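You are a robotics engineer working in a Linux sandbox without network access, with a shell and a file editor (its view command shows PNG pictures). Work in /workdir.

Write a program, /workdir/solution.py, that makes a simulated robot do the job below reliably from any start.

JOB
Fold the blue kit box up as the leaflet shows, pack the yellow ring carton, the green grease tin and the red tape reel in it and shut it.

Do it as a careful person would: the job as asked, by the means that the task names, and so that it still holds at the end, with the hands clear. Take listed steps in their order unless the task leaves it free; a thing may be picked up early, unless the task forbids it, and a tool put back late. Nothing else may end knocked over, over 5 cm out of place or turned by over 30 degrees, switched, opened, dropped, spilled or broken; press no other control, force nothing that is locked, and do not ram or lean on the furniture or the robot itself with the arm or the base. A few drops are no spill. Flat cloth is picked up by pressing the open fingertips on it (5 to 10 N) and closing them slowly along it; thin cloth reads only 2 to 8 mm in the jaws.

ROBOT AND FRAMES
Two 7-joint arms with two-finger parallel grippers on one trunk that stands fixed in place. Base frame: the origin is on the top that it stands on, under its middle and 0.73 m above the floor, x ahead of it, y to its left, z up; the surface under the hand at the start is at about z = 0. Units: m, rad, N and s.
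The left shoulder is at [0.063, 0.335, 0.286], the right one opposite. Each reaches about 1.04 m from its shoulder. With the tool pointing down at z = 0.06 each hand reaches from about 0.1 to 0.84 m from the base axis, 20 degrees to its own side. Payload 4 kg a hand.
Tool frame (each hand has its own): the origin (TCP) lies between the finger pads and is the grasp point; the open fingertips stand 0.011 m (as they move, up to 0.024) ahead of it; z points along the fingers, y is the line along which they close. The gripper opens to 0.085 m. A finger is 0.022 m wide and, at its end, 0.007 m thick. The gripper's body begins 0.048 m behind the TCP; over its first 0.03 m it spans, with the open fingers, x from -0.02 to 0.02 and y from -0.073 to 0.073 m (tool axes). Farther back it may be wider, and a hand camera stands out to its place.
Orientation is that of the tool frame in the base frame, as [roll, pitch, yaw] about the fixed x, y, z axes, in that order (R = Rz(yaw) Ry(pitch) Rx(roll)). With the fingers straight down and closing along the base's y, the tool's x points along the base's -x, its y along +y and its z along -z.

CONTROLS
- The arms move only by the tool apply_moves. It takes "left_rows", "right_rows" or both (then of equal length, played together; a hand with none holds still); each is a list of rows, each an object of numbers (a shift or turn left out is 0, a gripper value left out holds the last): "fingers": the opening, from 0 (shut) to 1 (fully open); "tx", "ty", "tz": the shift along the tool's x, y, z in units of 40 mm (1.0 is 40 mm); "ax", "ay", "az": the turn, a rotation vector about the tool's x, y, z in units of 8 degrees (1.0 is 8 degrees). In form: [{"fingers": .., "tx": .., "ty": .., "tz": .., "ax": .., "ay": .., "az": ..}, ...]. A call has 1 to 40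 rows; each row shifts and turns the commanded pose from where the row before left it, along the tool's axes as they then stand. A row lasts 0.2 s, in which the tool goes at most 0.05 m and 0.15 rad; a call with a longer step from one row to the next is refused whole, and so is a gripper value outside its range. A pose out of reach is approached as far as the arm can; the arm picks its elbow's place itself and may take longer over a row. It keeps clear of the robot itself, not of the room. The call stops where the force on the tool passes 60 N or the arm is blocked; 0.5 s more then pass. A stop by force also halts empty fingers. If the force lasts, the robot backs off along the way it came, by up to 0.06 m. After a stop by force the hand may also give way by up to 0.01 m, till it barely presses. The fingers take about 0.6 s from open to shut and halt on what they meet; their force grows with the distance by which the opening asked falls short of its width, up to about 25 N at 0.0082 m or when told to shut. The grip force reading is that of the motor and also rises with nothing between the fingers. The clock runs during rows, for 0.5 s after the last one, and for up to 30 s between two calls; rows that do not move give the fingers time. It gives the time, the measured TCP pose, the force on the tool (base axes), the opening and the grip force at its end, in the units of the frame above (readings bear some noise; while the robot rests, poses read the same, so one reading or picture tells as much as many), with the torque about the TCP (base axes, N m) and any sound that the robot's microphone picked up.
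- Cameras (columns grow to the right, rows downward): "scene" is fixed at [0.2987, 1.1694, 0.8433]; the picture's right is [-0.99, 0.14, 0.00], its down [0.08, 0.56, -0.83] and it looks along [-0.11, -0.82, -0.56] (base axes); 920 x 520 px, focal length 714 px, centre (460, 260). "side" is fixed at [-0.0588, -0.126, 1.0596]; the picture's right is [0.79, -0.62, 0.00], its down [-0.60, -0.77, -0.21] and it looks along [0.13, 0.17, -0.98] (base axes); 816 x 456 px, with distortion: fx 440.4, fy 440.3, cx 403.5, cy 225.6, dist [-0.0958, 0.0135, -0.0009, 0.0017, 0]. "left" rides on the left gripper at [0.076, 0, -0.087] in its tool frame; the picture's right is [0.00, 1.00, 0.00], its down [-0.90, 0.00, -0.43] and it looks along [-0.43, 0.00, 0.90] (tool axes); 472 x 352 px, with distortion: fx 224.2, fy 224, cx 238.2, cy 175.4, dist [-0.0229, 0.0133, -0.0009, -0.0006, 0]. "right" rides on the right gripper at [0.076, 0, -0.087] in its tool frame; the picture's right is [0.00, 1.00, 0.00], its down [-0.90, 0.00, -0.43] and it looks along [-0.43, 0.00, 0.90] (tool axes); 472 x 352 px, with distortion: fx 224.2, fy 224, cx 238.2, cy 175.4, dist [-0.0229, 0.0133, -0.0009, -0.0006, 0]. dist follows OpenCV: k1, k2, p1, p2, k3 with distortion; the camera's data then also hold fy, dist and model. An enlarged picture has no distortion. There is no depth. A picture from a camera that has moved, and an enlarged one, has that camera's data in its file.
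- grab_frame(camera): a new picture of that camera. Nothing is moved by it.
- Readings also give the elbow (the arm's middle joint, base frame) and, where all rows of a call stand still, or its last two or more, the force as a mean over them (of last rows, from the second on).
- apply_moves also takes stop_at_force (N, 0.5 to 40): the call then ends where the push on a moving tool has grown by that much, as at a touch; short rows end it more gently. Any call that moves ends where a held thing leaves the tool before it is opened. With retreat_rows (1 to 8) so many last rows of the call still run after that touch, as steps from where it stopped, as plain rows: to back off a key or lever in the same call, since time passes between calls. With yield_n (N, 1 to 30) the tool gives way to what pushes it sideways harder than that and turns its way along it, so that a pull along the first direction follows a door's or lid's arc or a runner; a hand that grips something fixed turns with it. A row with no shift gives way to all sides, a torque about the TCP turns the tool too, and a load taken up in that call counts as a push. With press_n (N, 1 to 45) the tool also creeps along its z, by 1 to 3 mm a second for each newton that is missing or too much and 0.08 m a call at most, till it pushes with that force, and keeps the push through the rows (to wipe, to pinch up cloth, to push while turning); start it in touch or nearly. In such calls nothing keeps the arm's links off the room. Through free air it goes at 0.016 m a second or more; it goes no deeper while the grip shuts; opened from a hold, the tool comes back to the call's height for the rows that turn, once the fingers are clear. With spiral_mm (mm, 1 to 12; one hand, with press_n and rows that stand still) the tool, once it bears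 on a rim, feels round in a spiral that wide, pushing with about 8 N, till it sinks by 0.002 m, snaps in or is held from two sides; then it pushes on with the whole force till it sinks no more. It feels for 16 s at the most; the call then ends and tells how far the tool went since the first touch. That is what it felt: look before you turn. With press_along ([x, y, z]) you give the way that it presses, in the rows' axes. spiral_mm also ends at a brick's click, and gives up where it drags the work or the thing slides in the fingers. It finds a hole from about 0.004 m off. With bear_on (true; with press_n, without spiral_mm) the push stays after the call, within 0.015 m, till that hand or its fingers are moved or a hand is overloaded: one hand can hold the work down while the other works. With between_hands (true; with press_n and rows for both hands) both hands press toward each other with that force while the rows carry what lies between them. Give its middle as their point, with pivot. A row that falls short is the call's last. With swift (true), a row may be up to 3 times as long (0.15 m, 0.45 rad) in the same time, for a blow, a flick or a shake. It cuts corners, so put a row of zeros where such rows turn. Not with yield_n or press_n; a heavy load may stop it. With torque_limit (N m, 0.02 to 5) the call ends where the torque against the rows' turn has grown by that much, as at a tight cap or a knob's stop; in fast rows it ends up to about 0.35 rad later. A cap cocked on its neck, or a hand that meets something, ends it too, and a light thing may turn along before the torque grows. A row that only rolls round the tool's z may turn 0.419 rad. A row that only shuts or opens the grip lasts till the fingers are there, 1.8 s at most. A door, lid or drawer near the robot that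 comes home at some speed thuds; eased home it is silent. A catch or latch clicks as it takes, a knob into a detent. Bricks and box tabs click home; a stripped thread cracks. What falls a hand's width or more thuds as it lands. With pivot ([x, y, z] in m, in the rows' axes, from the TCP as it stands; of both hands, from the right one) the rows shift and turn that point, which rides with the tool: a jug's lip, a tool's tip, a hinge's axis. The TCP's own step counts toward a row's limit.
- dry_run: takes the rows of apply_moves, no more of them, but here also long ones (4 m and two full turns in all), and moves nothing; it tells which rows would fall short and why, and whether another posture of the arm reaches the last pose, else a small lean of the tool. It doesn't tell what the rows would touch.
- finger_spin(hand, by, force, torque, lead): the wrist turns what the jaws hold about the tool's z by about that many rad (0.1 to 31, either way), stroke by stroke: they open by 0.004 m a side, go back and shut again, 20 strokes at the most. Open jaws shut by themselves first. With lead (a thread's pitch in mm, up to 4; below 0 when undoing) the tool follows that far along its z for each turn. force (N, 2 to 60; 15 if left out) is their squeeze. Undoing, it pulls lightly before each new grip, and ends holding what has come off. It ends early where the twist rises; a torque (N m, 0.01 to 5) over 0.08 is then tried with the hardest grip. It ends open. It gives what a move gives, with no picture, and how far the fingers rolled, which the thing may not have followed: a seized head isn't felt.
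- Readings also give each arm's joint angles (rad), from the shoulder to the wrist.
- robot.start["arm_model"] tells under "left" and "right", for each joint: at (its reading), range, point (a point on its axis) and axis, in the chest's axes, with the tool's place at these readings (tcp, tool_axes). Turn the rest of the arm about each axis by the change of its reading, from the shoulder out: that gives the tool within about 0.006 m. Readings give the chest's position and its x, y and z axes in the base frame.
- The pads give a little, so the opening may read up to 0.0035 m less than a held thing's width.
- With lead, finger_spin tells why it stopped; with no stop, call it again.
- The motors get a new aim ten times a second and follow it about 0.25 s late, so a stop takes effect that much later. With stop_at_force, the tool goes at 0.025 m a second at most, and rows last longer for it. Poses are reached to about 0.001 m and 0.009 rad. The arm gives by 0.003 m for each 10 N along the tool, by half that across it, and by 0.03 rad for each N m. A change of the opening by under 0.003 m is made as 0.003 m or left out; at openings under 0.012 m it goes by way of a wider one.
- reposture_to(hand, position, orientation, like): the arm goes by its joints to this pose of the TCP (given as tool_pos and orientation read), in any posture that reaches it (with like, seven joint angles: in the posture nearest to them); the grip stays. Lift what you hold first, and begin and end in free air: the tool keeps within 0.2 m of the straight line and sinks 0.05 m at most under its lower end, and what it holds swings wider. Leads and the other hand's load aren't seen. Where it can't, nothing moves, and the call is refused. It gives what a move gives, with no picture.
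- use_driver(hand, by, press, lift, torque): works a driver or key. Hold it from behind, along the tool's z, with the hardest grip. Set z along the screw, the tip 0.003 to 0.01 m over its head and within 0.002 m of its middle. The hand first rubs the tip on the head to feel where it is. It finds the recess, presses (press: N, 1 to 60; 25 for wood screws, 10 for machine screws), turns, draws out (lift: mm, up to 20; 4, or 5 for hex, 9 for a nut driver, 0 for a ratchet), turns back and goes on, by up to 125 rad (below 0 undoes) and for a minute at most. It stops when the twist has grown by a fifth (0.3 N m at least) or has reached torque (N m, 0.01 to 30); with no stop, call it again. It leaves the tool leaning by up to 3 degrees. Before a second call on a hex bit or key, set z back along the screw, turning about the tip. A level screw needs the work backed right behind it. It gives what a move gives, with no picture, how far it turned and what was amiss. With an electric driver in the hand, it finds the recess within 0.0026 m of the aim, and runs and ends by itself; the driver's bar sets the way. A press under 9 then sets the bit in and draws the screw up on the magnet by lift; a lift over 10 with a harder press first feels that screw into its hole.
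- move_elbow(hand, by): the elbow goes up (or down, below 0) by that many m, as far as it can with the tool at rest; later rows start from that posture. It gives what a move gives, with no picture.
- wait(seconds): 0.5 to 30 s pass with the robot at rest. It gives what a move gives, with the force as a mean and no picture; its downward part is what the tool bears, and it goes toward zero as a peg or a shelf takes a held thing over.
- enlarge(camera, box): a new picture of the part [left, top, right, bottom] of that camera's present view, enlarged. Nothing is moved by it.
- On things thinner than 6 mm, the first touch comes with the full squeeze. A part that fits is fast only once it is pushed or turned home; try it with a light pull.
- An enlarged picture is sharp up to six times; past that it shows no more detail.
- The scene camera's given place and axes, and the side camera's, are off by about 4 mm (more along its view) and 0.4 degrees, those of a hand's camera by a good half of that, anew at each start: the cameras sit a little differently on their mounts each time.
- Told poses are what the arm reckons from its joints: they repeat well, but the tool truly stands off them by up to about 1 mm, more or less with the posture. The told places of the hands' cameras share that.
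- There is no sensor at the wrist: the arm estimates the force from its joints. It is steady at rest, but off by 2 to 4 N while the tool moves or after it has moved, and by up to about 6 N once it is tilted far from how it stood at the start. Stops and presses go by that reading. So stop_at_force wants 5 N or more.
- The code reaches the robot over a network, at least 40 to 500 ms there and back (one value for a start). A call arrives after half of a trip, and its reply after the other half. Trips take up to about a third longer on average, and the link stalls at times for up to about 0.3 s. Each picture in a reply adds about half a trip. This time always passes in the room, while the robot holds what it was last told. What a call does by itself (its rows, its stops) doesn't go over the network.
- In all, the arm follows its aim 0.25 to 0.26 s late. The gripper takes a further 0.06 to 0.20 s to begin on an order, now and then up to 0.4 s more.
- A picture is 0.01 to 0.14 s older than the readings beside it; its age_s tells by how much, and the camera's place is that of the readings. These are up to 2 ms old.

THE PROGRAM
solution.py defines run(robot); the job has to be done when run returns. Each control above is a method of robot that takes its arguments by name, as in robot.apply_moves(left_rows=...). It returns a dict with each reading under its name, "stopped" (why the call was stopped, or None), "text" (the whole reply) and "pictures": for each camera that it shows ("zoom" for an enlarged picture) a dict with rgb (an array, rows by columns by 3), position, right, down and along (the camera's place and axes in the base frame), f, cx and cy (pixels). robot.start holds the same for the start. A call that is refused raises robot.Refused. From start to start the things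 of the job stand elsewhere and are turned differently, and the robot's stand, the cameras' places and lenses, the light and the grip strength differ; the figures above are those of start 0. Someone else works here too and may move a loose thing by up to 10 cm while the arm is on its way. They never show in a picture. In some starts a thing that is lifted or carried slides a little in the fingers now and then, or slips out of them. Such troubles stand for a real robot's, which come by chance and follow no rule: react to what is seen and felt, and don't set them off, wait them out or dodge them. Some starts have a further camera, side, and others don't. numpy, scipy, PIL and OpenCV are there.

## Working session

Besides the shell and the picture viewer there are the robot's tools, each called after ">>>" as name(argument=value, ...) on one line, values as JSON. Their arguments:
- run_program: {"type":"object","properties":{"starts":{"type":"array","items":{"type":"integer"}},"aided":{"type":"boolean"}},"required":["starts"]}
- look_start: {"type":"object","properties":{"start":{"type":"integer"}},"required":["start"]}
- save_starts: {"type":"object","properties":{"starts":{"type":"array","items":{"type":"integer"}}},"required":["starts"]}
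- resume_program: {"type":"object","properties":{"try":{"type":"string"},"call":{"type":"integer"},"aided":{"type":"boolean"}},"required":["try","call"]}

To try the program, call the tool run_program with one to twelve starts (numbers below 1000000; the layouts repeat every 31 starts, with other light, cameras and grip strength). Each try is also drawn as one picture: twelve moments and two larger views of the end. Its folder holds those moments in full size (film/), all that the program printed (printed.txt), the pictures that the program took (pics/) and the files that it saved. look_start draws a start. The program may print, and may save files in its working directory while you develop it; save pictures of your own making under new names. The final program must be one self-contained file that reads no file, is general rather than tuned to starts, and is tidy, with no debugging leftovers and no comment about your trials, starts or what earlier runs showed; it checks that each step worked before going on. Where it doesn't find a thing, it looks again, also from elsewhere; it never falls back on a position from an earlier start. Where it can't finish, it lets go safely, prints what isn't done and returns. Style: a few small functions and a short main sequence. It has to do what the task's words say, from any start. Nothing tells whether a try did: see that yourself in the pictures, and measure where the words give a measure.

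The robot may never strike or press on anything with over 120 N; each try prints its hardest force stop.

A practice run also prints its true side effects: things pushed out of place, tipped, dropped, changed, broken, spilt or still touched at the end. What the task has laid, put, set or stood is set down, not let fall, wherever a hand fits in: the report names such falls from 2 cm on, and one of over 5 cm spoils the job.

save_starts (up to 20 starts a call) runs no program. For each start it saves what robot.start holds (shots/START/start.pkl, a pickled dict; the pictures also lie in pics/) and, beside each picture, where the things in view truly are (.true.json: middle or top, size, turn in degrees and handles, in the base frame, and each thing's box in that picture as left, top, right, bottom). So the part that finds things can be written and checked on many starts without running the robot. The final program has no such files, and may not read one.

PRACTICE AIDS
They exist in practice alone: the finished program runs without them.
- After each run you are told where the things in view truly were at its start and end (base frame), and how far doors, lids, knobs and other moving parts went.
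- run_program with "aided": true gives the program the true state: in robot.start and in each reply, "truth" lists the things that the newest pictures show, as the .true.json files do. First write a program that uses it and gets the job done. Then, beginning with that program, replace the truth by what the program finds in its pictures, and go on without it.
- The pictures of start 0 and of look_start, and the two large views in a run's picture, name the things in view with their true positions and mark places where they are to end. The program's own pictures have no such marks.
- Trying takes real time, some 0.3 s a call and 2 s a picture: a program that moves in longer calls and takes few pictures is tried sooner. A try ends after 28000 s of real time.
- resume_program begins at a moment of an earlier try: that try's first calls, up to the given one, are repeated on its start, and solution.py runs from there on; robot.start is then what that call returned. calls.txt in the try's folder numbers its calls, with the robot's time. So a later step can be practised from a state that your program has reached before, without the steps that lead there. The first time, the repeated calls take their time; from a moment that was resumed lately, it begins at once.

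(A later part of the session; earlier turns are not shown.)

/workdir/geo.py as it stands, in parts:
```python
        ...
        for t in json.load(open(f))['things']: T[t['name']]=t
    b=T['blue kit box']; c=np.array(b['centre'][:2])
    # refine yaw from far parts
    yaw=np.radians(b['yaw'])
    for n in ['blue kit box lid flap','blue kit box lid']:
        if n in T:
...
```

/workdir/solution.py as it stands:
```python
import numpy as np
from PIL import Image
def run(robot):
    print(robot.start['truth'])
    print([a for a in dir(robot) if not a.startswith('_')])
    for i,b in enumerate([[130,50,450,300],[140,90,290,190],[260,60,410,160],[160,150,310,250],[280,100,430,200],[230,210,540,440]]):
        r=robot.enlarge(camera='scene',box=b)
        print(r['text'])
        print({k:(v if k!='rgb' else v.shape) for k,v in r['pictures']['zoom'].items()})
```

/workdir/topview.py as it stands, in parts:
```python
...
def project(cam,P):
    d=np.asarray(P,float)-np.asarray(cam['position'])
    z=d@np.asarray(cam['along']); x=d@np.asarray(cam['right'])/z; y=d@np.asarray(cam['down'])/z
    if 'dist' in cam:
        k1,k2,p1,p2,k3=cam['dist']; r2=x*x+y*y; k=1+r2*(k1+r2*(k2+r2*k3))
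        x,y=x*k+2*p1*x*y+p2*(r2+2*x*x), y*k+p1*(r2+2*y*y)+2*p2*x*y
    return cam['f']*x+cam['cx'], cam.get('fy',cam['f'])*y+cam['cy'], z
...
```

View /workdir/v/top_0.png

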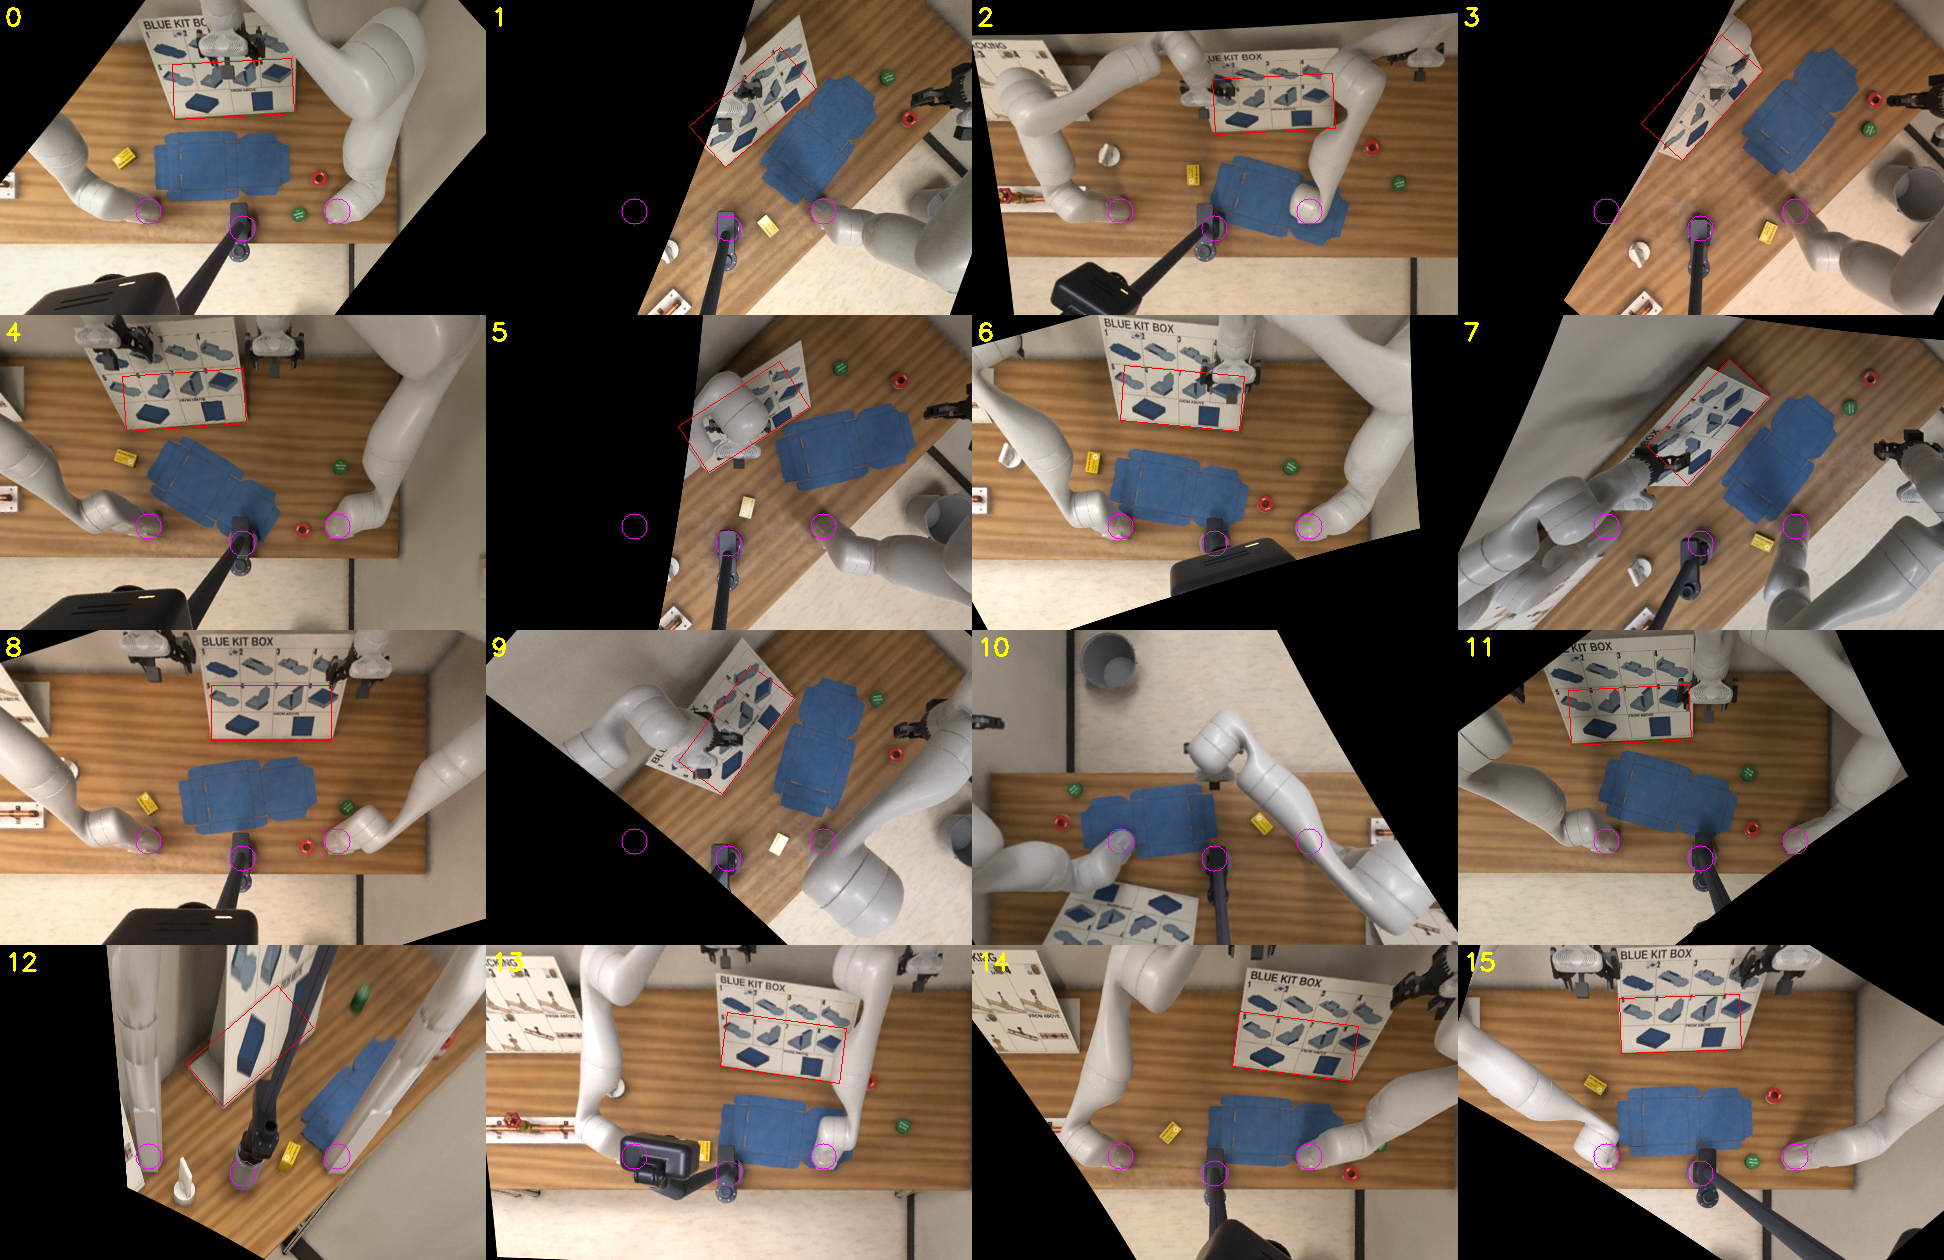

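View /workdir/v/top_16.png

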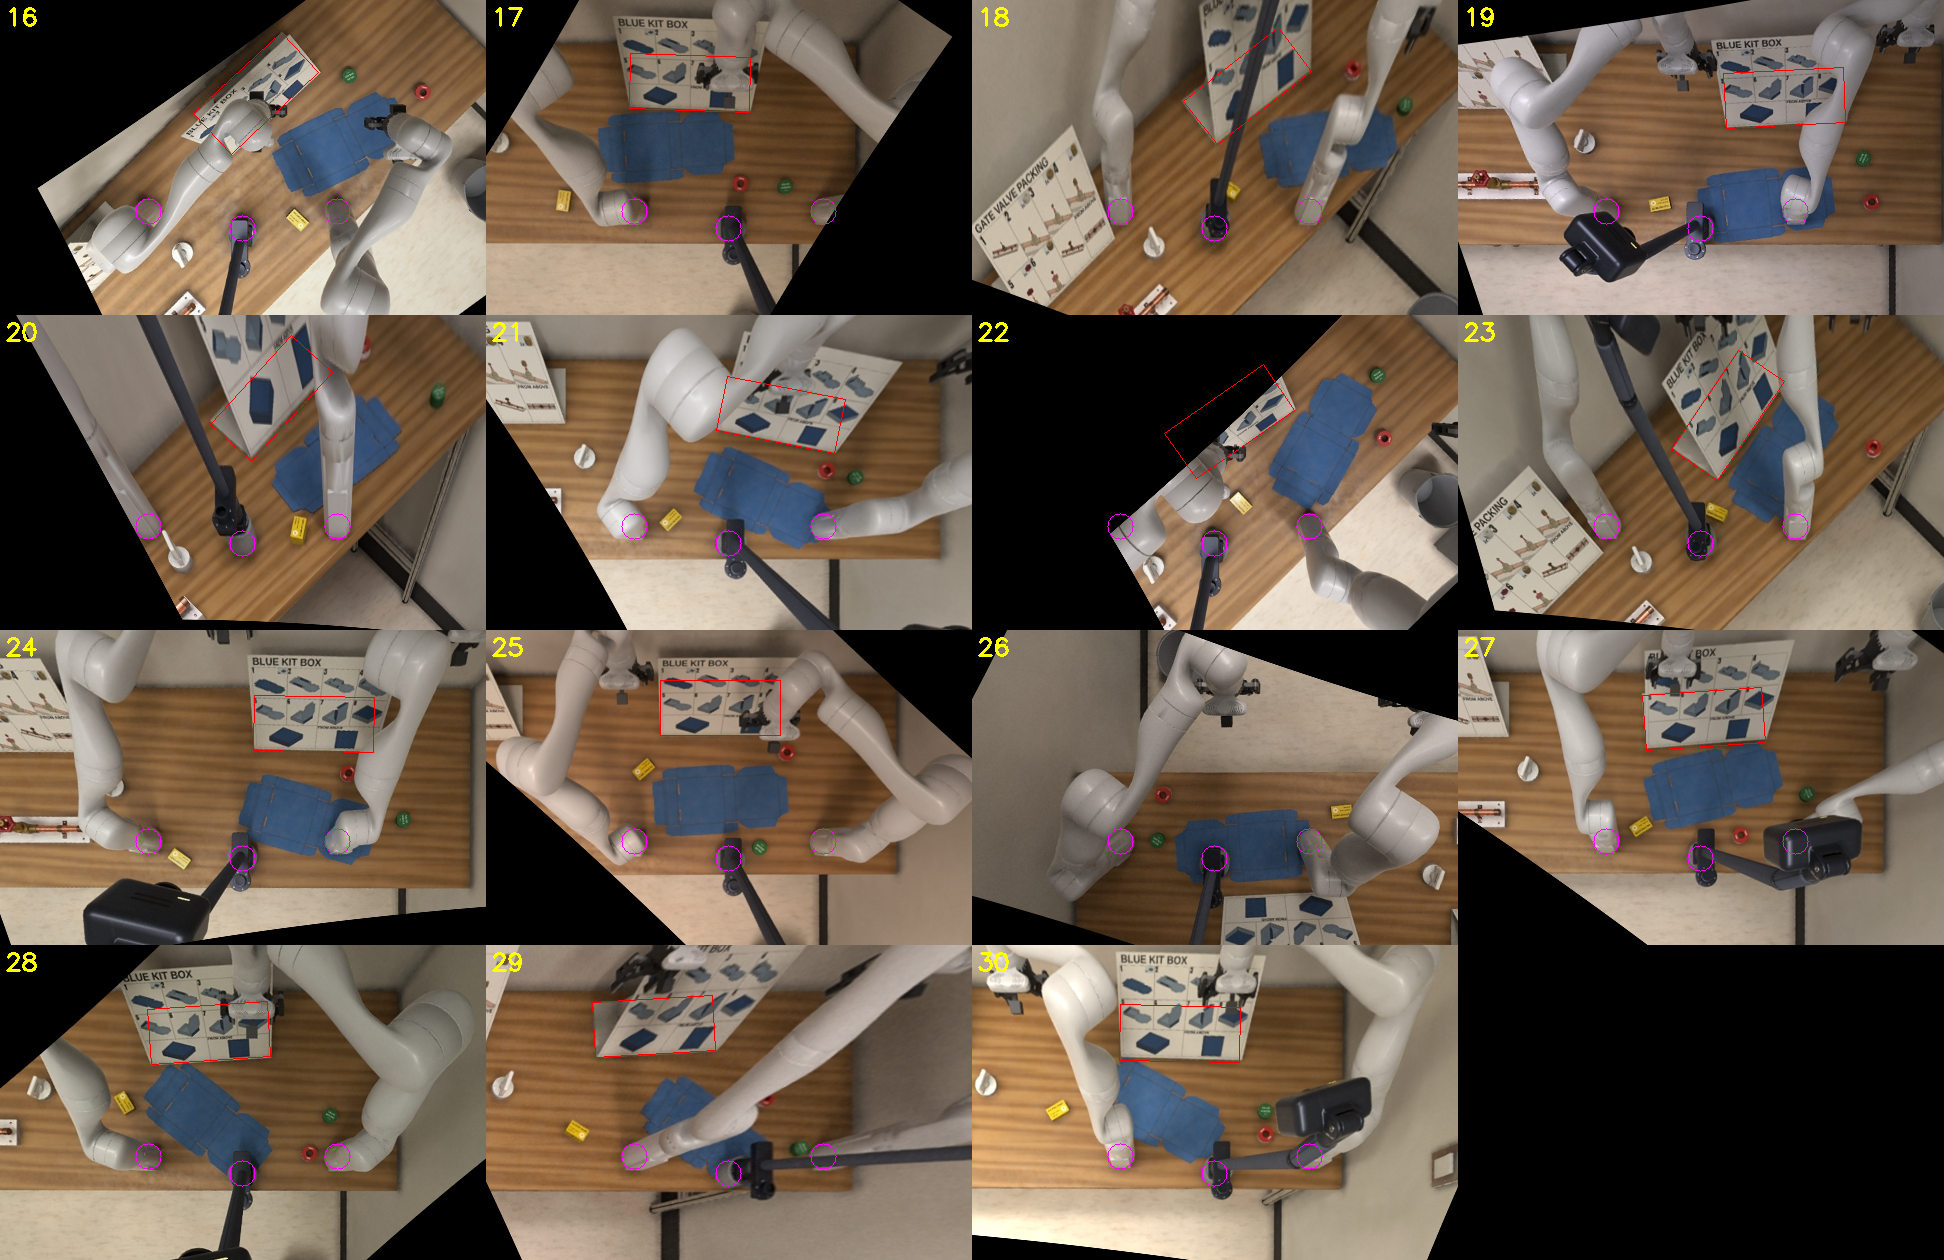

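```bash
cd /workdir; mkdir -p exp; cat > lib.py <<'EOF'
import numpy as np, time
from scipy.spatial.transform import Rotation as Rot, Slerp
np.set_printoptions(precision=4,suppress=True,linewidth=200)
def unit(v):
    v=np.asarray(v,float); return v/np.linalg.norm(v)
def rot(axis,deg): return Rot.from_rotvec(unit(axis)*np.radians(deg)).as_matrix()
def pose(p,R):
    T=np.eye(4); T[:3,:3]=R; T[:3,3]=p; return T
def axes(z,y=None,x=None):
    z=unit(z)
    if y is not None:
        x=unit(np.cross(y,z)); y=np.cross(z,x)
    else:
        y=unit(np.cross(z,x)); x=np.cross(y,z)
    return np.column_stack([x,y,z])
def tip(w): return 0.011+np.sqrt(0.0575**2-(0.037-(0.085-w)/2)**2)-0.044
def interp(A,B,s):
    rv=Rot.from_matrix(A[:3,:3].T@B[:3,:3]).as_rotvec()
    return pose(A[:3,3]+s*(B[:3,3]-A[:3,3]),A[:3,:3]@Rot.from_rotvec(rv*s).as_matrix())
def dist(A,B):
    return np.linalg.norm(A[:3,3]-B[:3,3]),Rot.from_matrix(A[:3,:3].T@B[:3,:3]).magnitude()
class Bot:
    def __init__(s,robot):
        s.r=robot; s.last=robot.start; s.cmd={h:s.meas(h) for h in ('left','right')}; s.truth={}; s.note(robot.start); s.n=0
        s.w={h:robot.start[h+'_opening'] for h in s.cmd}
    def meas(s,h): return pose(s.last[h+'_tool_pos'],Rot.from_euler('xyz',s.last[h+'_orientation']).as_matrix())
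    def F(s,h): return np.array(s.last[h+'_ft_force'])
    def note(s,r):
        if 'time' in r and 'left_tool_pos' in r: s.last=r
        for t in r.get('truth') or []: s.truth[t['name'].replace('blue kit box ','')]=dict(t,at=s.last['time'])
        return r
    def call(s,name,**k):
        s.n+=1
        return s.note(getattr(s.r,name)(**k))
    def rows(s,h,way,step,turn):
        "way: list of (T,w or None)"
        out=[]; A=s.cmd[h]; w0=s.w[h]
        for B,w in way:
            d,a=dist(A,B); n=max(1,int(np.ceil(max(d/step,a/turn)-1e-9)))
            for i in range(1,n+1): out.append((interp(A,B,i/n),None if w is None else w0+(w-w0)*i/n))
            A=B; w0=w0 if w is None else w
        return out
    def play(s,step=0.04,turn=0.14,opts={},**ways):
        ways={h:[x if isinstance(x,tuple) else (x,None) for x in (w if isinstance(w,list) else [w])] for h,w in ways.items()}
        P={h:s.rows(h,w,step,turn) for h,w in ways.items()}
        n=max(map(len,P.values()))
        for h in P: P[h]+= [(P[h][-1][0],None)]*(n-len(P[h]))
        for i in range(0,n,40):
            k=dict(opts)
            for h in P:
                rows=[]
                for B,w in P[h][i:i+40]:
                    D=np.linalg.inv(s.cmd[h])@B; rv=Rot.from_matrix(D[:3,:3]).as_rotvec()/np.radians(8); t=D[:3,3]/0.04
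                    row=dict(tx=t[0],ty=t[1],tz=t[2],ax=rv[0],ay=rv[1],az=rv[2])
                    if w is not None: row['fingers']=float(np.clip(w/0.085,0,1)); s.w[h]=w
                    rows.append({a:float(b) for a,b in row.items()}); s.cmd[h]=B
                k[h+'_rows']=rows
            r=s.call('apply_moves',**k)
            if r['stopped'] or opts:
                for h in P: s.cmd[h]=s.meas(h)
            if r['stopped']:
                print('  stopped:',r['stopped']); break
        return r
    def sync(s,*hs):
        for h in hs or s.cmd: s.cmd[h]=s.meas(h)
    def show(s,tag='',*hs):
        for h in hs or s.cmd:
            M=s.meas(h); print(f'[{s.n}] {tag} {h} t={s.last["time"]:.1f} err(mm)',np.round((M[:3,3]-s.cmd[h][:3,3])*1000,1),'rot %.3f'%dist(M,s.cmd[h])[1],'F',s.F(h),'w',s.last[h+'_opening'],'g',s.last[h+'_grasp_force'])
    def angles(s,tag=''):
        print(f'[{s.n}] {tag} angles',{n:t['now'] for n,t in s.truth.items() if 'now' in t and abs(t['now'])>0.4 and t['at']==s.last['time']},'box',s.truth['blue kit box']['centre'],s.truth['blue kit box']['yaw'],s.truth['blue kit box']['tilt'])
    def box(s):
        b=s.truth['blue kit box']; c=np.array(b['centre']); yaw=np.radians(b['yaw'])
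        t=s.truth.get('lid flap')
        if t and t['at']==b['at'] and t['pivot'][2]<0.01:
            d=np.array(t['pivot'])-c; yaw=np.arctan2(d[1],d[0])-np.pi/2
        return pose([c[0],c[1],0],rot([0,0,1],np.degrees(yaw)))
    def zoom(s,P,size=0.15,cam='scene'):
        c=s.r.start['pictures'][cam] if cam in s.r.start.get('pictures',{}) else s.cams[cam]
        d=np.asarray(P)-c['position']; z=d@c['along']; u=c['f']*(d@c['right'])/z+c['cx']; v=c['f']*(d@c['down'])/z+c['cy']; r=c['f']*size/z/2
        H,W=c['rgb'].shape[:2]
        return s.call('enlarge',camera=cam,box=[int(max(0,u-r*W/H)),int(max(0,v-r)),int(min(W,u+r*W/H)),int(min(H,v+r))])
EOF
cat > mk <<'EOF'
#!/bin/sh
cat lib.py "$@" > solution.py
EOF
chmod +x mk
cat > exp/e1.py <<'EOF'
def run(robot):
    import os,sys
    print(os.getcwd())
    b=Bot(robot); B=b.box(); print(B)
    P=lambda p,R:B@pose(p,R)
    t0=time.time()
    # holder: left, closed, leaning to the front
    Rh=axes([0,np.sin(np.radians(25)),-np.cos(np.radians(25))],y=[-1,0,0])
    at=lambda p,R,w=0,side=0:P(np.array(p)-R@np.array([0,side,tip(w)]),R)
    r=b.play(left=[(at([0,-0.03,0.2],Rh),0.0)],right=[(at([-0.14,0.2,0.3],axes([0,0,-1],y=[-1,0,0])),0.0)])
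    print(r['text']); print(r.keys(), r['pictures'].keys(), time.time()-t0); b.show()
    r=b.play(left=[at([0,-0.03,0.02],Rh)]); b.show()
    for z in (0.008,0.006,0.004,0.002,0.0,-0.002,-0.004):
        r=b.play(left=[at([0,-0.03,z],Rh)]); b.show(z,'left')
    print(time.time()-t0)
    b.zoom(b.meas('left')[:3,3]+[0,0,0.08],0.3)
    r=b.play(left=[at([0,-0.03,0.05],Rh)]); b.show()
    r=b.call('grab_frame',camera='right'); print(r['text'], r.keys())
    b.angles()
EOF
./mk exp/e1.py
```

```text
(no output)
```

>>> run_program(starts=[25], aided=true)

```text
start 25: the program ran to its end; ended at 12 s after 12 calls; force stops 0; side effects: none; picture: runs/004_start25/film.png
truly, at the start (base frame, m): blue kit box middle [0.206, 0.097, 0.002], turned -176.0 degrees; yellow ring carton middle [0.313, 0.296, 0.009], turned 131.0 degrees; blue kit box inside top [0.206, 0.095, 0.003], turned -176.0 degrees; green grease tin middle [0.039, -0.106, 0.009], turned 51.0 degrees; red tape reel middle [0.37, -0.202, 0.009], turned -33.0 degrees; leaflet middle [0.528, 0.028, 0.133], turned -90.0 degrees; blue kit box left back ear middle [0.312, 0.003, 0.002], turned to 0.0 degrees (shut 90.0, open 0.0); blue kit box left lid wing middle [0.309, -0.097, 0.002], turned to 0.0 degrees (shut 90.0, open 0.0); blue kit box lid middle [0.218, -0.1, 0.002], turned to 0.0 degrees (shut 90.0, open 0.0); blue kit box left side middle [0.307, 0.103, 0.002], turned to 0.0 degrees (shut 90.0, open 0.0); blue kit box back wall middle [0.212, -0.004, 0.002], turned to -0.0 degrees (shut 90.0, open 0.0); blue kit box lid flap middle [0.223, -0.191, 0.002], turned to 0.0 degrees (shut 90.0, open 0.0); blue kit box left front ear middle [0.3, 0.205, 0.002], turned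 to 0.0 degrees (shut 90.0, open 0.0); blue kit box right lid wing middle [0.126, -0.108, 0.002], turned to 0.0 degrees (shut 90.0, open 0.0); blue kit box right back ear middle [0.111, -0.009, 0.002], turned to 0.0 degrees (shut 90.0, open 0.0); blue kit box front wall middle [0.199, 0.198, 0.002], turned to -0.0 degrees (shut 90.0, open 0.0)
truly, at the end (base frame, m): blue kit box middle [0.206, 0.097, 0.002], turned -176.0 degrees; yellow ring carton middle [0.313, 0.296, 0.009], turned 131.0 degrees; blue kit box inside top [0.206, 0.095, 0.003], turned -176.0 degrees; green grease tin middle [0.039, -0.106, 0.009], turned 51.0 degrees; red tape reel middle [0.37, -0.202, 0.009], turned -33.0 degrees; blue kit box front wall middle [0.199, 0.198, 0.002], turned to -0.0 degrees (shut 90.0, open 0.0); blue kit box wall top middle [0.198, 0.221, 0.002], turned to 0.0 degrees (shut 90.0, open 0.0); blue kit box left side middle [0.307, 0.103, 0.002], turned to 0.0 degrees (shut 90.0, open 0.0); blue kit box inner wall middle [0.197, 0.243, 0.002], turned to 0.0 degrees (shut 90.0, open 0.0); blue kit box right side middle [0.105, 0.091, 0.002], turned to 0.0 degrees (shut 90.0, open 0.0); blue kit box left front ear middle [0.3, 0.205, 0.002], turned to 0.0 degrees (shut 90.0, open 0.0); blue kit box right front ear middle [0.099, 0.193, 0.002], turned to 0.0 degrees (shut 90.0, open 0.0); blue kit box back wall middle [0.212, -0.004, 0.002], turned to -0.0 degrees (shut 90.0, open 0.0); blue kit box left back ear middle [0.312, 0.003, 0.002], turned to 0.0 degrees (shut 90.0, open 0.0); blue kit box right back ear middle [0.111, -0.009, 0.002], turned to 0.0 degrees (shut 90.0, open 0.0); leaflet middle [0.528, 0.028, 0.133], turned -90.0 degrees
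truly, parts that move: blue kit box left back ear turns from 90 (shut) to 0 (open) degrees: 0 at the start, 0 to 0 on the way, 0 at the end; blue kit box left lid wing turns from 90 (shut) to 0 (open) degrees: 0 at the start, 0 to 0 on the way, 0 at the end; blue kit box lid turns from 90 (shut) to 0 (open) degrees: 0 at the start, 0 to 0 on the way, 0 at the end; blue kit box left side turns from 90 (shut) to 0 (open) degrees: 0 at the start, 0 to 0 on the way, 0 at the end; blue kit box back wall turns from 90 (shut) to 0 (open) degrees: -0 at the start, -0 to -0 on the way, -0 at the end; blue kit box lid flap turns from 90 (shut) to 0 (open) degrees: 0 at the start, 0 to 0 on the way, 0 at the end; blue kit box left front ear turns from 90 (shut) to 0 (open) degrees: 0 at the start, 0 to 0 on the way, 0 at the end; blue kit box right lid wing turns from 90 (shut) to 0 (open) degrees: 0 at the start, 0 to 0 on the way, 0 at the end
0.13]
left_opening: 0.0
left_grasp_force: 19.5
left_joint angles: [-0.733, 0.906, -2.244, 2.443, 0.848, 1.016, 2.717]
left_elbow: [0.293, 0.5611, 0.549]
right_tool_pos: [0.3581, -0.0944, 0.324]
right_orientation: [-3.138, 0.0, 1.63]
right_ft_force: [-1.0, -0.8, -0.6]
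right_wrist_torque: [0.18, 0.06, -0.12]
right_opening: 0.0
right_grasp_force: 19.4
right_joint angles: [0.714, 0.175, 0.061, 1.609, -0.012, 1.361, 0.979]
right_elbow: [0.119, -0.2859, 0.7]
left joints allow a turn about the tool's z of: [1.222, -6.283]
right joints allow a turn about the tool's z of: [4.189, -2.094]
chest position: [-0.0, 0.0001, 0.2857]
chest axes: [[1.0, 0.0, 0.0], [0.0, 1.0, 0.0], [0.0, 0.0, 1.0]]
dict_keys(['stopped', 'text', 'time', 'left_tool_pos', 'left_orientation', 'left_ft_force', 'left_wrist_torque', 'left_opening', 'left_grasp_force', 'left_joint angles', 'left_elbow', 'right_tool_pos', 'right_orientation', 'right_ft_force', 'right_wrist_torque', 'right_opening', 'right_grasp_force', 'right_joint angles', 'right_elbow', "left joints allow a turn about the tool's z of", "right joints allow a turn about the tool's z of", 'chest position', 'chest axes', 'truth', 'pictures']) dict_keys([]) 1.4333338737487793
[1]  left t=3.0 err(mm) [-0.8  0.3  0.6] rot 0.007 F [ 0.1 -1.5  1.9] w 0.0 g 19.5
[1]  right t=3.0 err(mm) [ 0.6  0.1 -0.2] rot 0.004 F [-1.  -0.8 -0.6] w 0.0 g 19.4
[2]  left t=4.9 err(mm) [ -0.1   0.  144.4] rot 0.012 F [ 0.2 -0.2  1.7] w 0.0 g 19.4
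[2]  right t=4.9 err(mm) [ 0.6  0.3 -0.4] rot 0.005 F [-1.  -0.9 -0.6] w 0.0 g 19.1
[3] 0.008 left t=5.7 err(mm) [  1.5   0.  154.5] rot 0.012 F [-0.5 -1.5  2.3] w 0.0 g 19.4
[4] 0.006 left t=6.5 err(mm) [  1.2  -0.1 155.4] rot 0.011 F [-0.9 -0.9  2.1] w 0.0 g 20.0
[5] 0.004 left t=7.4 err(mm) [  2.5  -0.8 156.3] rot 0.012 F [-1.7 -0.8  2. ] w 0.0 g 19.8
[6] 0.002 left t=8.2 err(mm) [  2.5  -1.  158.3] rot 0.018 F [-0.6 -0.1  1.5] w 0.0 g 20.0
[7] 0.0 left t=9.0 err(mm) [  2.5  -0.9 158.4] rot 0.019 F [-0.9 -0.8  0.6] w 0.0 g 20.0
[8] -0.002 left t=9.9 err(mm) [  3.   -1.7 159.5] rot 0.018 F [-0.9 -0.7  0.7] w 0.0 g 19.9
[9] -0.004 left t=10.7 err(mm) [  3.1  -1.8 161.5] rot 0.018 F [-1.  -0.7  0.8] w 0.0 g 19.0
5.589872360229492
[11]  left t=11.8 err(mm) [  4.   -2.3 161.4] rot 0.019 F [-1.5 -0.9  1. ] w 0.0 g 19.3
[11]  right t=11.8 err(mm) [ 0.6  0.3 -0.3] rot 0.005 F [-1.  -1.  -0.5] w 0.0 g 18.9
taken dict_keys(['stopped', 'text', 'taken', 'truth', 'pictures'])
[12]  angles {} box [0.206, 0.097, 0.002] -176.0 0
```

```bash
cd /workdir; head -40 runs/004_start25/printed.txt; ls runs/004_start25/*
```

```text
/workdir/runs/004_start25
[[-0.9983  0.0585  0.      0.206 ]
 [-0.0585 -0.9983  0.      0.097 ]
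 [ 0.      0.      1.      0.    ]
 [ 0.      0.      0.      1.    ]]
time: 3.0
left_tool_pos: [0.2028, 0.1375, 0.2226]
left_orientation: [3.14, 0.43, 1.628]
left_ft_force: [0.1, -1.5, 1.9]
left_wrist_torque: [0.12, 0.15, 0.13]
left_opening: 0.0
left_grasp_force: 19.5
left_joint angles: [-0.733, 0.906, -2.244, 2.443, 0.848, 1.016, 2.717]
left_elbow: [0.293, 0.5611, 0.549]
right_tool_pos: [0.3581, -0.0944, 0.324]
right_orientation: [-3.138, 0.0, 1.63]
right_ft_force: [-1.0, -0.8, -0.6]
right_wrist_torque: [0.18, 0.06, -0.12]
right_opening: 0.0
right_grasp_force: 19.4
right_joint angles: [0.714, 0.175, 0.061, 1.609, -0.012, 1.361, 0.979]
right_elbow: [0.119, -0.2859, 0.7]
left joints allow a turn about the tool's z of: [1.222, -6.283]
right joints allow a turn about the tool's z of: [4.189, -2.094]
chest position: [-0.0, 0.0001, 0.2857]
chest axes: [[1.0, 0.0, 0.0], [0.0, 1.0, 0.0], [0.0, 0.0, 1.0]]
dict_keys(['stopped', 'text', 'time', 'left_tool_pos', 'left_orientation', 'left_ft_force', 'left_wrist_torque', 'left_opening', 'left_grasp_force', 'left_joint angles', 'left_elbow', 'right_tool_pos', 'right_orientation', 'right_ft_force', 'right_wrist_torque', 'right_opening', 'right_grasp_force', 'right_joint angles', 'right_elbow', "left joints allow a turn about the tool's z of", "right joints allow a turn about the tool's z of", 'chest position', 'chest axes', 'truth', 'pictures']) dict_keys([]) 1.4333338737487793
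[1]  left t=3.0 err(mm) [-0.8  0.3  0.6] rot 0.007 F [ 0.1 -1.5  1.9] w 0.0 g 19.5
[1]  right t=3.0 err(mm) [ 0.6  0.1 -0.2] rot 0.004 F [-1.  -0.8 -0.6] w 0.0 g 19.4
[2]  left t=4.9 err(mm) [ -0.1   0.  144.4] rot 0.012 F [ 0.2 -0.2  1.7] w 0.0 g 19.4
[2]  right t=4.9 err(mm) [ 0.6  0.3 -0.4] rot 0.005 F [-1.  -0.9 -0.6] w 0.0 g 19.1
[3] 0.008 left t=5.7 err(mm) [  1.5   0.  154.5] rot 0.012 F [-0.5 -1.5  2.3] w 0.0 g 19.4
[4] 0.006 left t=6.5 err(mm) [  1.2  -0.1 155.4] rot 0.011 F [-0.9 -0.9  2.1] w 0.0 g 20.0
[5] 0.004 left t=7.4 err(mm) [  2.5  -0.8 156.3] rot 0.012 F [-1.7 -0.8  2. ] w 0.0 g 19.8
[6] 0.002 left t=8.2 err(mm) [  2.5  -1.  158.3] rot 0.018 F [-0.6 -0.1  1.5] w 0.0 g 20.0
[7] 0.0 left t=9.0 err(mm) [  2.5  -0.9 158.4] rot 0.019 F [-0.9 -0.8  0.6] w 0.0 g 20.0
[8] -0.002 left t=9.9 err(mm) [  3.   -1.7 159.5] rot 0.018 F [-0.9 -0.7  0.7] w 0.0 g 19.9
[9] -0.004 left t=10.7 err(mm) [  3.1  -1.8 161.5] rot 0.018 F [-1.  -0.7  0.8] w 0.0 g 19.0
5.589872360229492
[11]  left t=11.8 err(mm) [  4.   -2.3 161.4] rot 0.019 F [-1.5 -0.9  1. ] w 0.0 g 19.3
runs/004_start25/calls.txt
runs/004_start25/film.png
runs/004_start25/printed.txt
runs/004_start25/solution.py

runs/004_start25/film:
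00_0s.png
01_0s.png
02_6s.png
03_6s.png
04_6s.png
05_6s.png
06_11s.png
07_11s.png
08_11s.png
09_11s.png
10_12s.png
11_12s.png

runs/004_start25/pics:
000_left.json
000_left.png
000_right.json
000_right.png
000_scene.json
000_scene.png
000_side.json
000_side.png
011_zoom.json
011_zoom.png
014_right.json
014_right.png
```

View /workdir/runs/004_start25/film.png

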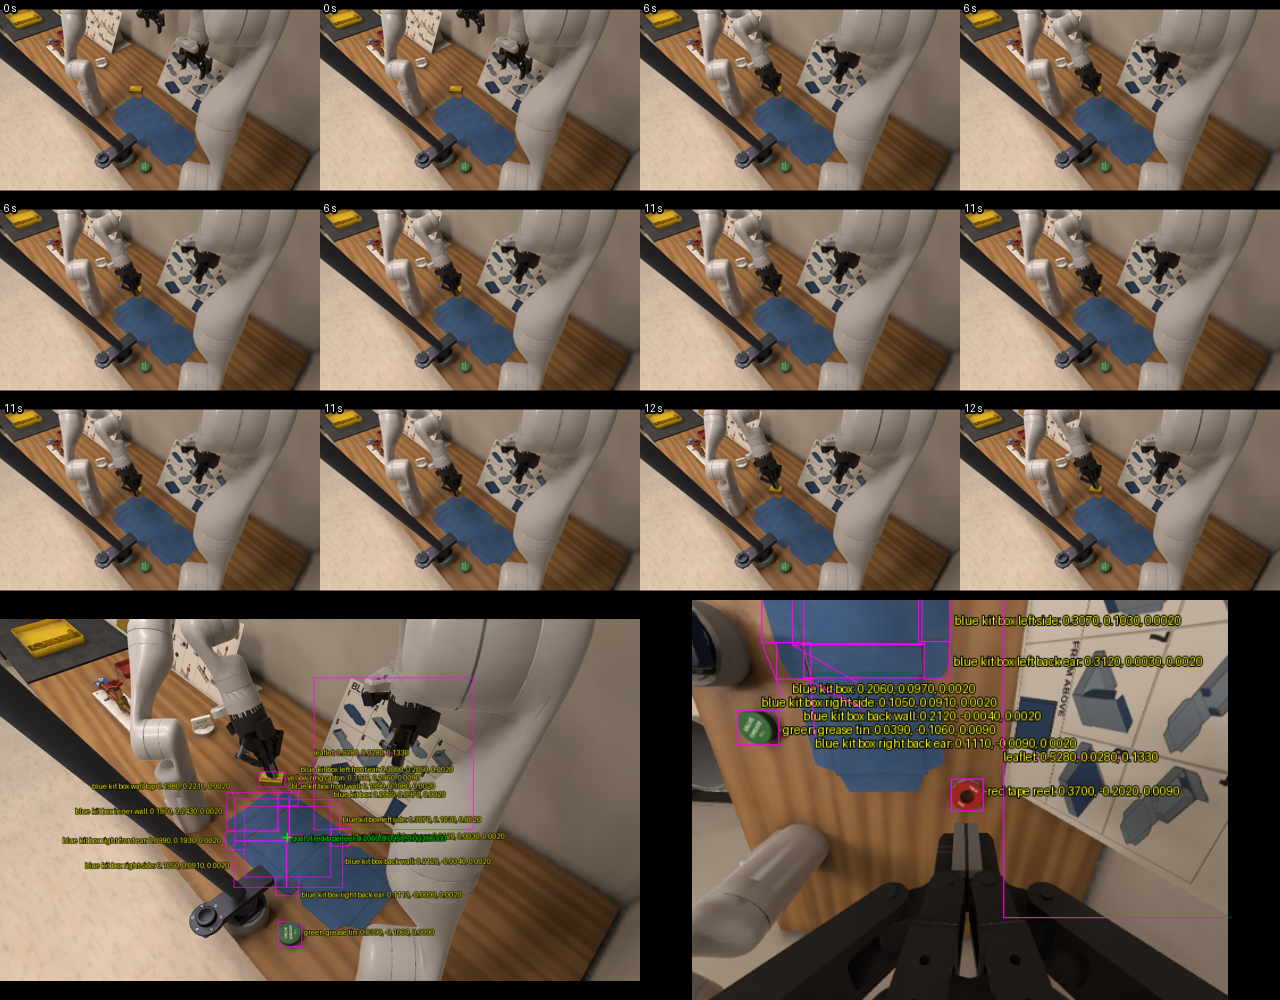

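```bash
cd /workdir; python3 -c "
import pickle,numpy as np
np.set_printoptions(precision=3,suppress=True,linewidth=200)
for s in range(31):
    st=pickle.load(open(f'shots/{s}/start.pkl','rb'))
    print(s,*[f\"{np.array(st[h+'_tool_pos'])} {st[h+'_orientation'][2]:.2f} {np.array(st[h+'_joint angles'])}\" for h in ('left','right')])
"
cat >> lib.py <<'EOF'
def skew(a): return np.array([[0,-a[2],a[1]],[a[2],0,-a[0]],[-a[1],a[0],0]])
class Arm:
    def __init__(s,start,h):
        m=start['arm_model'][h]; s.at=np.array(m['at']); s.lo,s.hi=np.array(m['range']).T
        s.pt=np.array(m['point'])+start['chest position']; s.ax=np.array([unit(a) for a in m['axis']])
        s.T0=pose(np.array(m['tcp'])+start['chest position'],Rot.from_euler('xyz',start[h+'_orientation']).as_matrix())
        s.K=[skew(a) for a in s.ax]; s.K2=[k@k for k in s.K]
    def fk(s,q):
        R=np.eye(3); t=np.zeros(3); P=[];A=[]
        for i in range(7):
            P.append(R@s.pt[i]+t); A.append(R@s.ax[i]); d=q[i]-s.at[i]
            Ri=np.eye(3)+np.sin(d)*s.K[i]+(1-np.cos(d))*s.K2[i]
            t=t+R@(s.pt[i]-Ri@s.pt[i]); R=R@Ri
        return pose(t,R)@s.T0,np.array(P),np.array(A)
    def ik(s,T,q,it=60,q3=0.0):
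        q=np.array(q,float)
        for _ in range(it):
            M,P,A=s.fk(q); e=np.r_[T[:3,3]-M[:3,3],0.3*Rot.from_matrix(T[:3,:3]@M[:3,:3].T).as_rotvec(),0.05*(q3-q[2])]
            if np.abs(e).max()<1e-4: break
            J=np.vstack([np.cross(A,M[:3,3]-P).T,0.3*A.T,0.05*np.eye(7)[2]])
            dq=np.linalg.solve(J.T@J+1e-4*np.eye(7),J.T@e); q+=dq*min(1,0.4/np.abs(dq).max())
        q[6]=(q[6]+np.pi)%(2*np.pi)-np.pi
        return q,np.abs(e[:6]).max()
def home(b,h,T):
    a=Arm(b.r.start,h); sh=a.pt[1]; az=np.arctan2(T[1,3]-sh[1],T[0,3]-sh[0])*(1 if h=='right' else -1)
    q,e=a.ik(T,[az,0.3,0,1.8,0,1.1,0])
    r=b.call('reposture_to',hand=h,position=T[:3,3].tolist(),orientation=Rot.from_matrix(T[:3,:3]).as_euler('xyz').tolist(),like=q.tolist())
    b.cmd[h]=T; print(h,'like',q,'got',r[h+'_joint angles'],r['stopped']); return r
EOF
python3 -c "
from lib import *
import pickle
st=pickle.load(open('shots/25/start.pkl','rb'))
for h,sg in (('left',1),('right',-1)):
  a=Arm(st,h)
  print(a.fk(np.zeros(7)))
  for yaw in (0,90,180,270):
    T=pose([0.3,0.1*sg,0.2],rot([0,0,1],yaw)@axes([0,0,-1],y=[0,1,0])); print(yaw,a.ik(T,[0.7,0.3,0,1.8,0,1.1,0]))
"
```

```text
0 [0.462 0.447 0.339] -3.14 [ 0.503  0.393  1.173  1.484 -0.363  1.501 -2.477] [ 0.376 -0.021  0.337] 3.14 [ 0.764  0.312 -0.01   1.384  0.003  1.443  2.365]
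1 [ 0.375 -0.036  0.342] -3.14 [ 0.846  0.414 -0.019  1.222  0.009  1.506  2.278] [ 0.359 -0.514  0.333] -3.14 [-0.033  0.101  0.588  1.684 -0.056  1.372 -2.512]
2 [ 0.372 -0.051  0.233] 3.14 [ 0.757  0.506 -0.197  1.442  0.103  1.204  2.178] [ 0.468 -0.621  0.251] -3.14 [-0.353  0.515  0.442  1.391 -0.22   1.285 -2.335]
3 [ 0.541 -0.047  0.287] -3.14 [ 0.668  0.785  0.014  0.744 -0.009  1.611  2.484] [ 0.443 -0.517  0.328] -3.14 [ 0.066  0.316  0.735  1.482 -0.213  1.422 -2.466]
4 [0.471 0.272 0.253] 3.14 [-0.454  0.433 -0.853  1.649  0.344  1.218  2.667] [ 0.447 -0.108  0.265] -3.14 [ 0.134  0.424 -0.567  1.531  0.236  1.255  2.407]
5 [ 0.374 -0.043  0.274] -3.14 [ 0.878  0.452  0.016  1.379 -0.007  1.312  2.278] [ 0.407 -0.55   0.3  ] 3.14 [-0.127  0.276  0.585  1.597 -0.159  1.316 -2.412]
6 [0.456 0.553 0.294] -3.14 [-0.124  0.391  0.586  1.464 -0.22   1.353 -2.421] [ 0.375 -0.027  0.284] 3.14 [ 0.716  0.332 -0.065  1.532  0.023  1.279  2.358]
7 [ 0.376 -0.012  0.237] 3.14 [ 0.546  0.469 -0.422  1.525  0.204  1.19   2.142] [ 0.423 -0.622  0.312] -3.14 [-0.386  0.393  0.449  1.377 -0.169  1.408 -2.311]
8 [0.43  0.162 0.328] 3.14 [-0.201  0.347 -0.878  1.499  0.267  1.421  2.454] [ 0.453 -0.301  0.234] 3.14 [-0.784  0.782 -1.525  1.749  0.794  1.414  2.258]
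9 [ 0.373 -0.05   0.271] 3.14 [ 0.848  0.466 -0.051  1.367  0.023  1.307  2.243] [ 0.381 -0.553  0.342] 3.14 [-0.209  0.199  0.503  1.543 -0.096  1.426 -2.424]
10 [0.437 0.612 0.297] -3.14 [-0.346  0.414  0.459  1.396 -0.183  1.374 -2.335] [0.376 0.021 0.281] -3.14 [ 0.834  0.412 -0.002  1.421  0.     1.309  2.306]
11 [0.366 0.508 0.325] -3.14 [-0.155  0.112  0.428  1.691 -0.047  1.351 -2.552] [0.375 0.011 0.276] -3.14 [ 0.822  0.398  0.002  1.457 -0.002  1.288  2.325]
12 [ 0.452 -0.082  0.261] -3.14 [ 0.827  0.66   0.04   1.061 -0.024  1.419  2.349] [ 0.45  -0.6    0.253] -3.14 [-0.37   0.443  0.367  1.484 -0.164  1.243 -2.386]
13 [ 0.542 -0.037  0.295] 3.14 [ 0.592  0.775 -0.162  0.749  0.113  1.625  2.44 ] [ 0.503 -0.535  0.262] 3.14 [-0.01   0.515  0.693  1.422 -0.332  1.323 -2.423]
14 [ 0.537 -0.086  0.303] 3.14 [ 0.733  0.874  0.073  0.513 -0.058  1.756  2.445] [ 0.394 -0.479  0.32 ] 3.14 [ 0.215  0.161  0.756  1.681 -0.112  1.346 -2.583]
15 [0.425 0.339 0.336] -3.14 [ 2.082 -0.695  1.33   1.649  0.675  1.662  2.393] [ 0.452 -0.083  0.308] -3.14 [ 0.3    0.408 -0.398  1.374  0.157  1.389  2.443]
16 [ 0.452 -0.084  0.301] -3.14 [ 0.826  0.654  0.037  0.946 -0.023  1.541  2.342] [ 0.419 -0.438  0.282] -3.14 [ 0.482  0.253  0.981  1.758 -0.222  1.248 -2.585]
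17 [0.457 0.574 0.307] -3.14 [-0.148  0.415  0.627  1.395 -0.243  1.408 -2.368] [0.373 0.046 0.3  ] -3.14 [ 0.881  0.442  0.014  1.309 -0.005  1.389  2.272]
18 [ 0.372 -0.053  0.328] -3.14 [ 0.948  0.443  0.105  1.216 -0.045  1.484  2.293] [ 0.321 -0.487  0.243] 3.14 [-0.106  0.065  0.473  2.021 -0.033  1.063 -2.548]
19 [ 0.374 -0.041  0.332] -3.14 [ 0.949  0.422  0.138  1.239 -0.058  1.484  2.323] [ 0.477 -0.617  0.264] -3.14 [-0.312  0.524  0.49   1.342 -0.246  1.333 -2.337]
20 [ 0.376 -0.016  0.264] 3.14 [ 0.557  0.45  -0.417  1.461  0.187  1.269  2.15 ] [ 0.414 -0.629  0.301] 3.14 [-0.581  0.379  0.185  1.407 -0.07   1.363 -2.374]
21 [ 0.373 -0.046  0.272] -3.14 [ 0.941  0.456  0.106  1.381 -0.049  1.307  2.309] [ 0.4   -0.496  0.298] 3.14 [ 0.084  0.206  0.668  1.695 -0.133  1.288 -2.531]
22 [ 0.374 -0.044  0.262] -3.14 [ 0.909  0.459  0.063  1.405 -0.03   1.278  2.295] [ 0.436 -0.614  0.317] -3.14 [-0.326  0.407  0.501  1.349 -0.194  1.431 -2.321]
23 [ 0.37  -0.071  0.341] -3.14 [ 0.946  0.475  0.061  1.126 -0.028  1.541  2.25 ] [ 0.447 -0.461  0.289] 3.14 [ 0.431  0.377  1.075  1.639 -0.34   1.332 -2.443]
24 [ 0.543 -0.003  0.323] -3.14 [ 0.628  0.705  0.075  0.78  -0.049  1.656  2.566] [ 0.49  -0.524  0.33 ] 3.14 [ 0.084  0.456  0.834  1.319 -0.332  1.504 -2.424]
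25 [0.489 0.318 0.331] -3.14 [-0.653  0.478 -1.089  1.419  0.421  1.492  2.721] [ 0.373 -0.048  0.323] -3.14 [ 0.613  0.278 -0.159  1.484  0.044  1.384  2.368]
26 [ 0.538 -0.077  0.308] -3.14 [ 0.721  0.857  0.072  0.531 -0.054  1.756  2.456] [ 0.518 -0.536  0.232] -3.14 [-0.021  0.571  0.679  1.431 -0.363  1.267 -2.412]
27 [0.442 0.128 0.259] 3.14 [ 0.01   0.422 -0.691  1.588  0.283  1.234  2.391] [ 0.415 -0.351  0.324] 3.14 [ 2.019 -0.693  1.321  1.705  0.67   1.623  2.414]
28 [0.533 0.393 0.251] 3.14 [ 0.367  0.522  0.805  1.487 -0.382  1.297 -2.667] [ 0.375 -0.034  0.33 ] 3.14 [ 0.714  0.295 -0.054  1.431  0.016  1.415  2.375]
29 [0.447 0.555 0.252] 3.14 [-0.211  0.391  0.459  1.581 -0.182  1.211 -2.438] [0.372 0.058 0.331] -3.14 [ 0.902  0.45   0.019  1.197 -0.009  1.492  2.258]
30 [0.354 0.547 0.342] -3.14 [-0.295  0.129  0.401  1.616 -0.051  1.407 -2.44 ] [0.375 0.039 0.312] -3.14 [ 0.867  0.424  0.009  1.3   -0.003  1.414  2.285]
(array([[-1.    , -0.0004,  0.0003,  0.0599],
       [ 0.0004, -1.    ,  0.0003,  0.3287],
       [ 0.0003,  0.0003,  1.    ,  1.3304],
       [ 0.    ,  0.    ,  0.    ,  1.    ]]), array([[0.06  , 0.3301, 0.1574],
       [0.06  , 0.3355, 0.2857],
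       [0.06  , 0.3418, 0.4961],
       [0.06  , 0.3354, 0.7065],
       [0.06  , 0.3291, 0.9149],
       [0.06  , 0.3289, 1.0209],
       [0.0599, 0.3287, 1.1884]]), array([[ 0.    ,  0.    , -1.    ],
       [-0.    ,  1.    ,  0.    ],
       [ 0.    , -0.    ,  1.    ],
       [-0.0001,  1.    , -0.    ],
       [-0.0001,  0.0001,  1.    ],
       [ 0.    ,  1.    , -0.    ],
       [-0.0001, -0.    ,  1.    ]]))
0 (array([ 0.7598,  0.1949, -0.0003,  2.0211,  0.0002,  0.9261,  2.3818]), np.float64(4.780153830536346e-06))
90 (array([ 0.7594,  0.1945, -0.0005,  2.0217, -0.0003,  0.9254,  0.8116]), np.float64(2.0569345022051794e-05))
180 (array([ 0.7605,  0.1942,  0.0002,  2.022 ,  0.0002,  0.9248, -0.76  ]), np.float64(2.0601917956870843e-05))
270 (array([ 0.7609,  0.1947,  0.0002,  2.0214,  0.0007,  0.9256, -2.3315]), np.float64(3.5505093984235784e-06))
(array([[-1.    , -0.0008,  0.0004,  0.06  ],
       [ 0.0008, -1.    ,  0.0002, -0.3285],
       [ 0.0004,  0.0002,  1.    ,  1.3304],
       [ 0.    ,  0.    ,  0.    ,  1.    ]]), array([[ 0.06  , -0.3299,  0.1574],
       [ 0.06  , -0.3353,  0.2857],
       [ 0.06  , -0.3417,  0.4961],
       [ 0.06  , -0.3353,  0.7065],
       [ 0.06  , -0.329 ,  0.9149],
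       [ 0.06  , -0.3287,  1.0209],
       [ 0.06  , -0.3286,  1.1883]]), array([[ 0.    ,  0.    ,  1.    ],
       [-0.    ,  1.    ,  0.    ],
       [ 0.    ,  0.    , -1.    ],
       [ 0.    ,  1.    ,  0.    ],
       [ 0.0001,  0.    , -1.    ],
       [-0.    ,  1.    ,  0.0001],
       [ 0.    ,  0.    , -1.    ]]))
0 (array([ 0.7592,  0.1944, -0.0003,  2.0217, -0.0004,  0.9257,  2.3815]), np.float64(4.738496140909371e-06))
90 (array([ 0.7604,  0.1943,  0.0002,  2.0217,  0.0002,  0.926 , -2.3318]), np.float64(3.5674637227533054e-06))
180 (array([ 0.7602,  0.1938,  0.0002,  2.0224,  0.0005,  0.9252, -0.7612]), np.float64(2.0540246257981942e-05))
270 (array([ 0.7591,  0.1939, -0.0005,  2.0223,  0.    ,  0.9249,  0.8105]), np.float64(2.060642397057698e-05))
```

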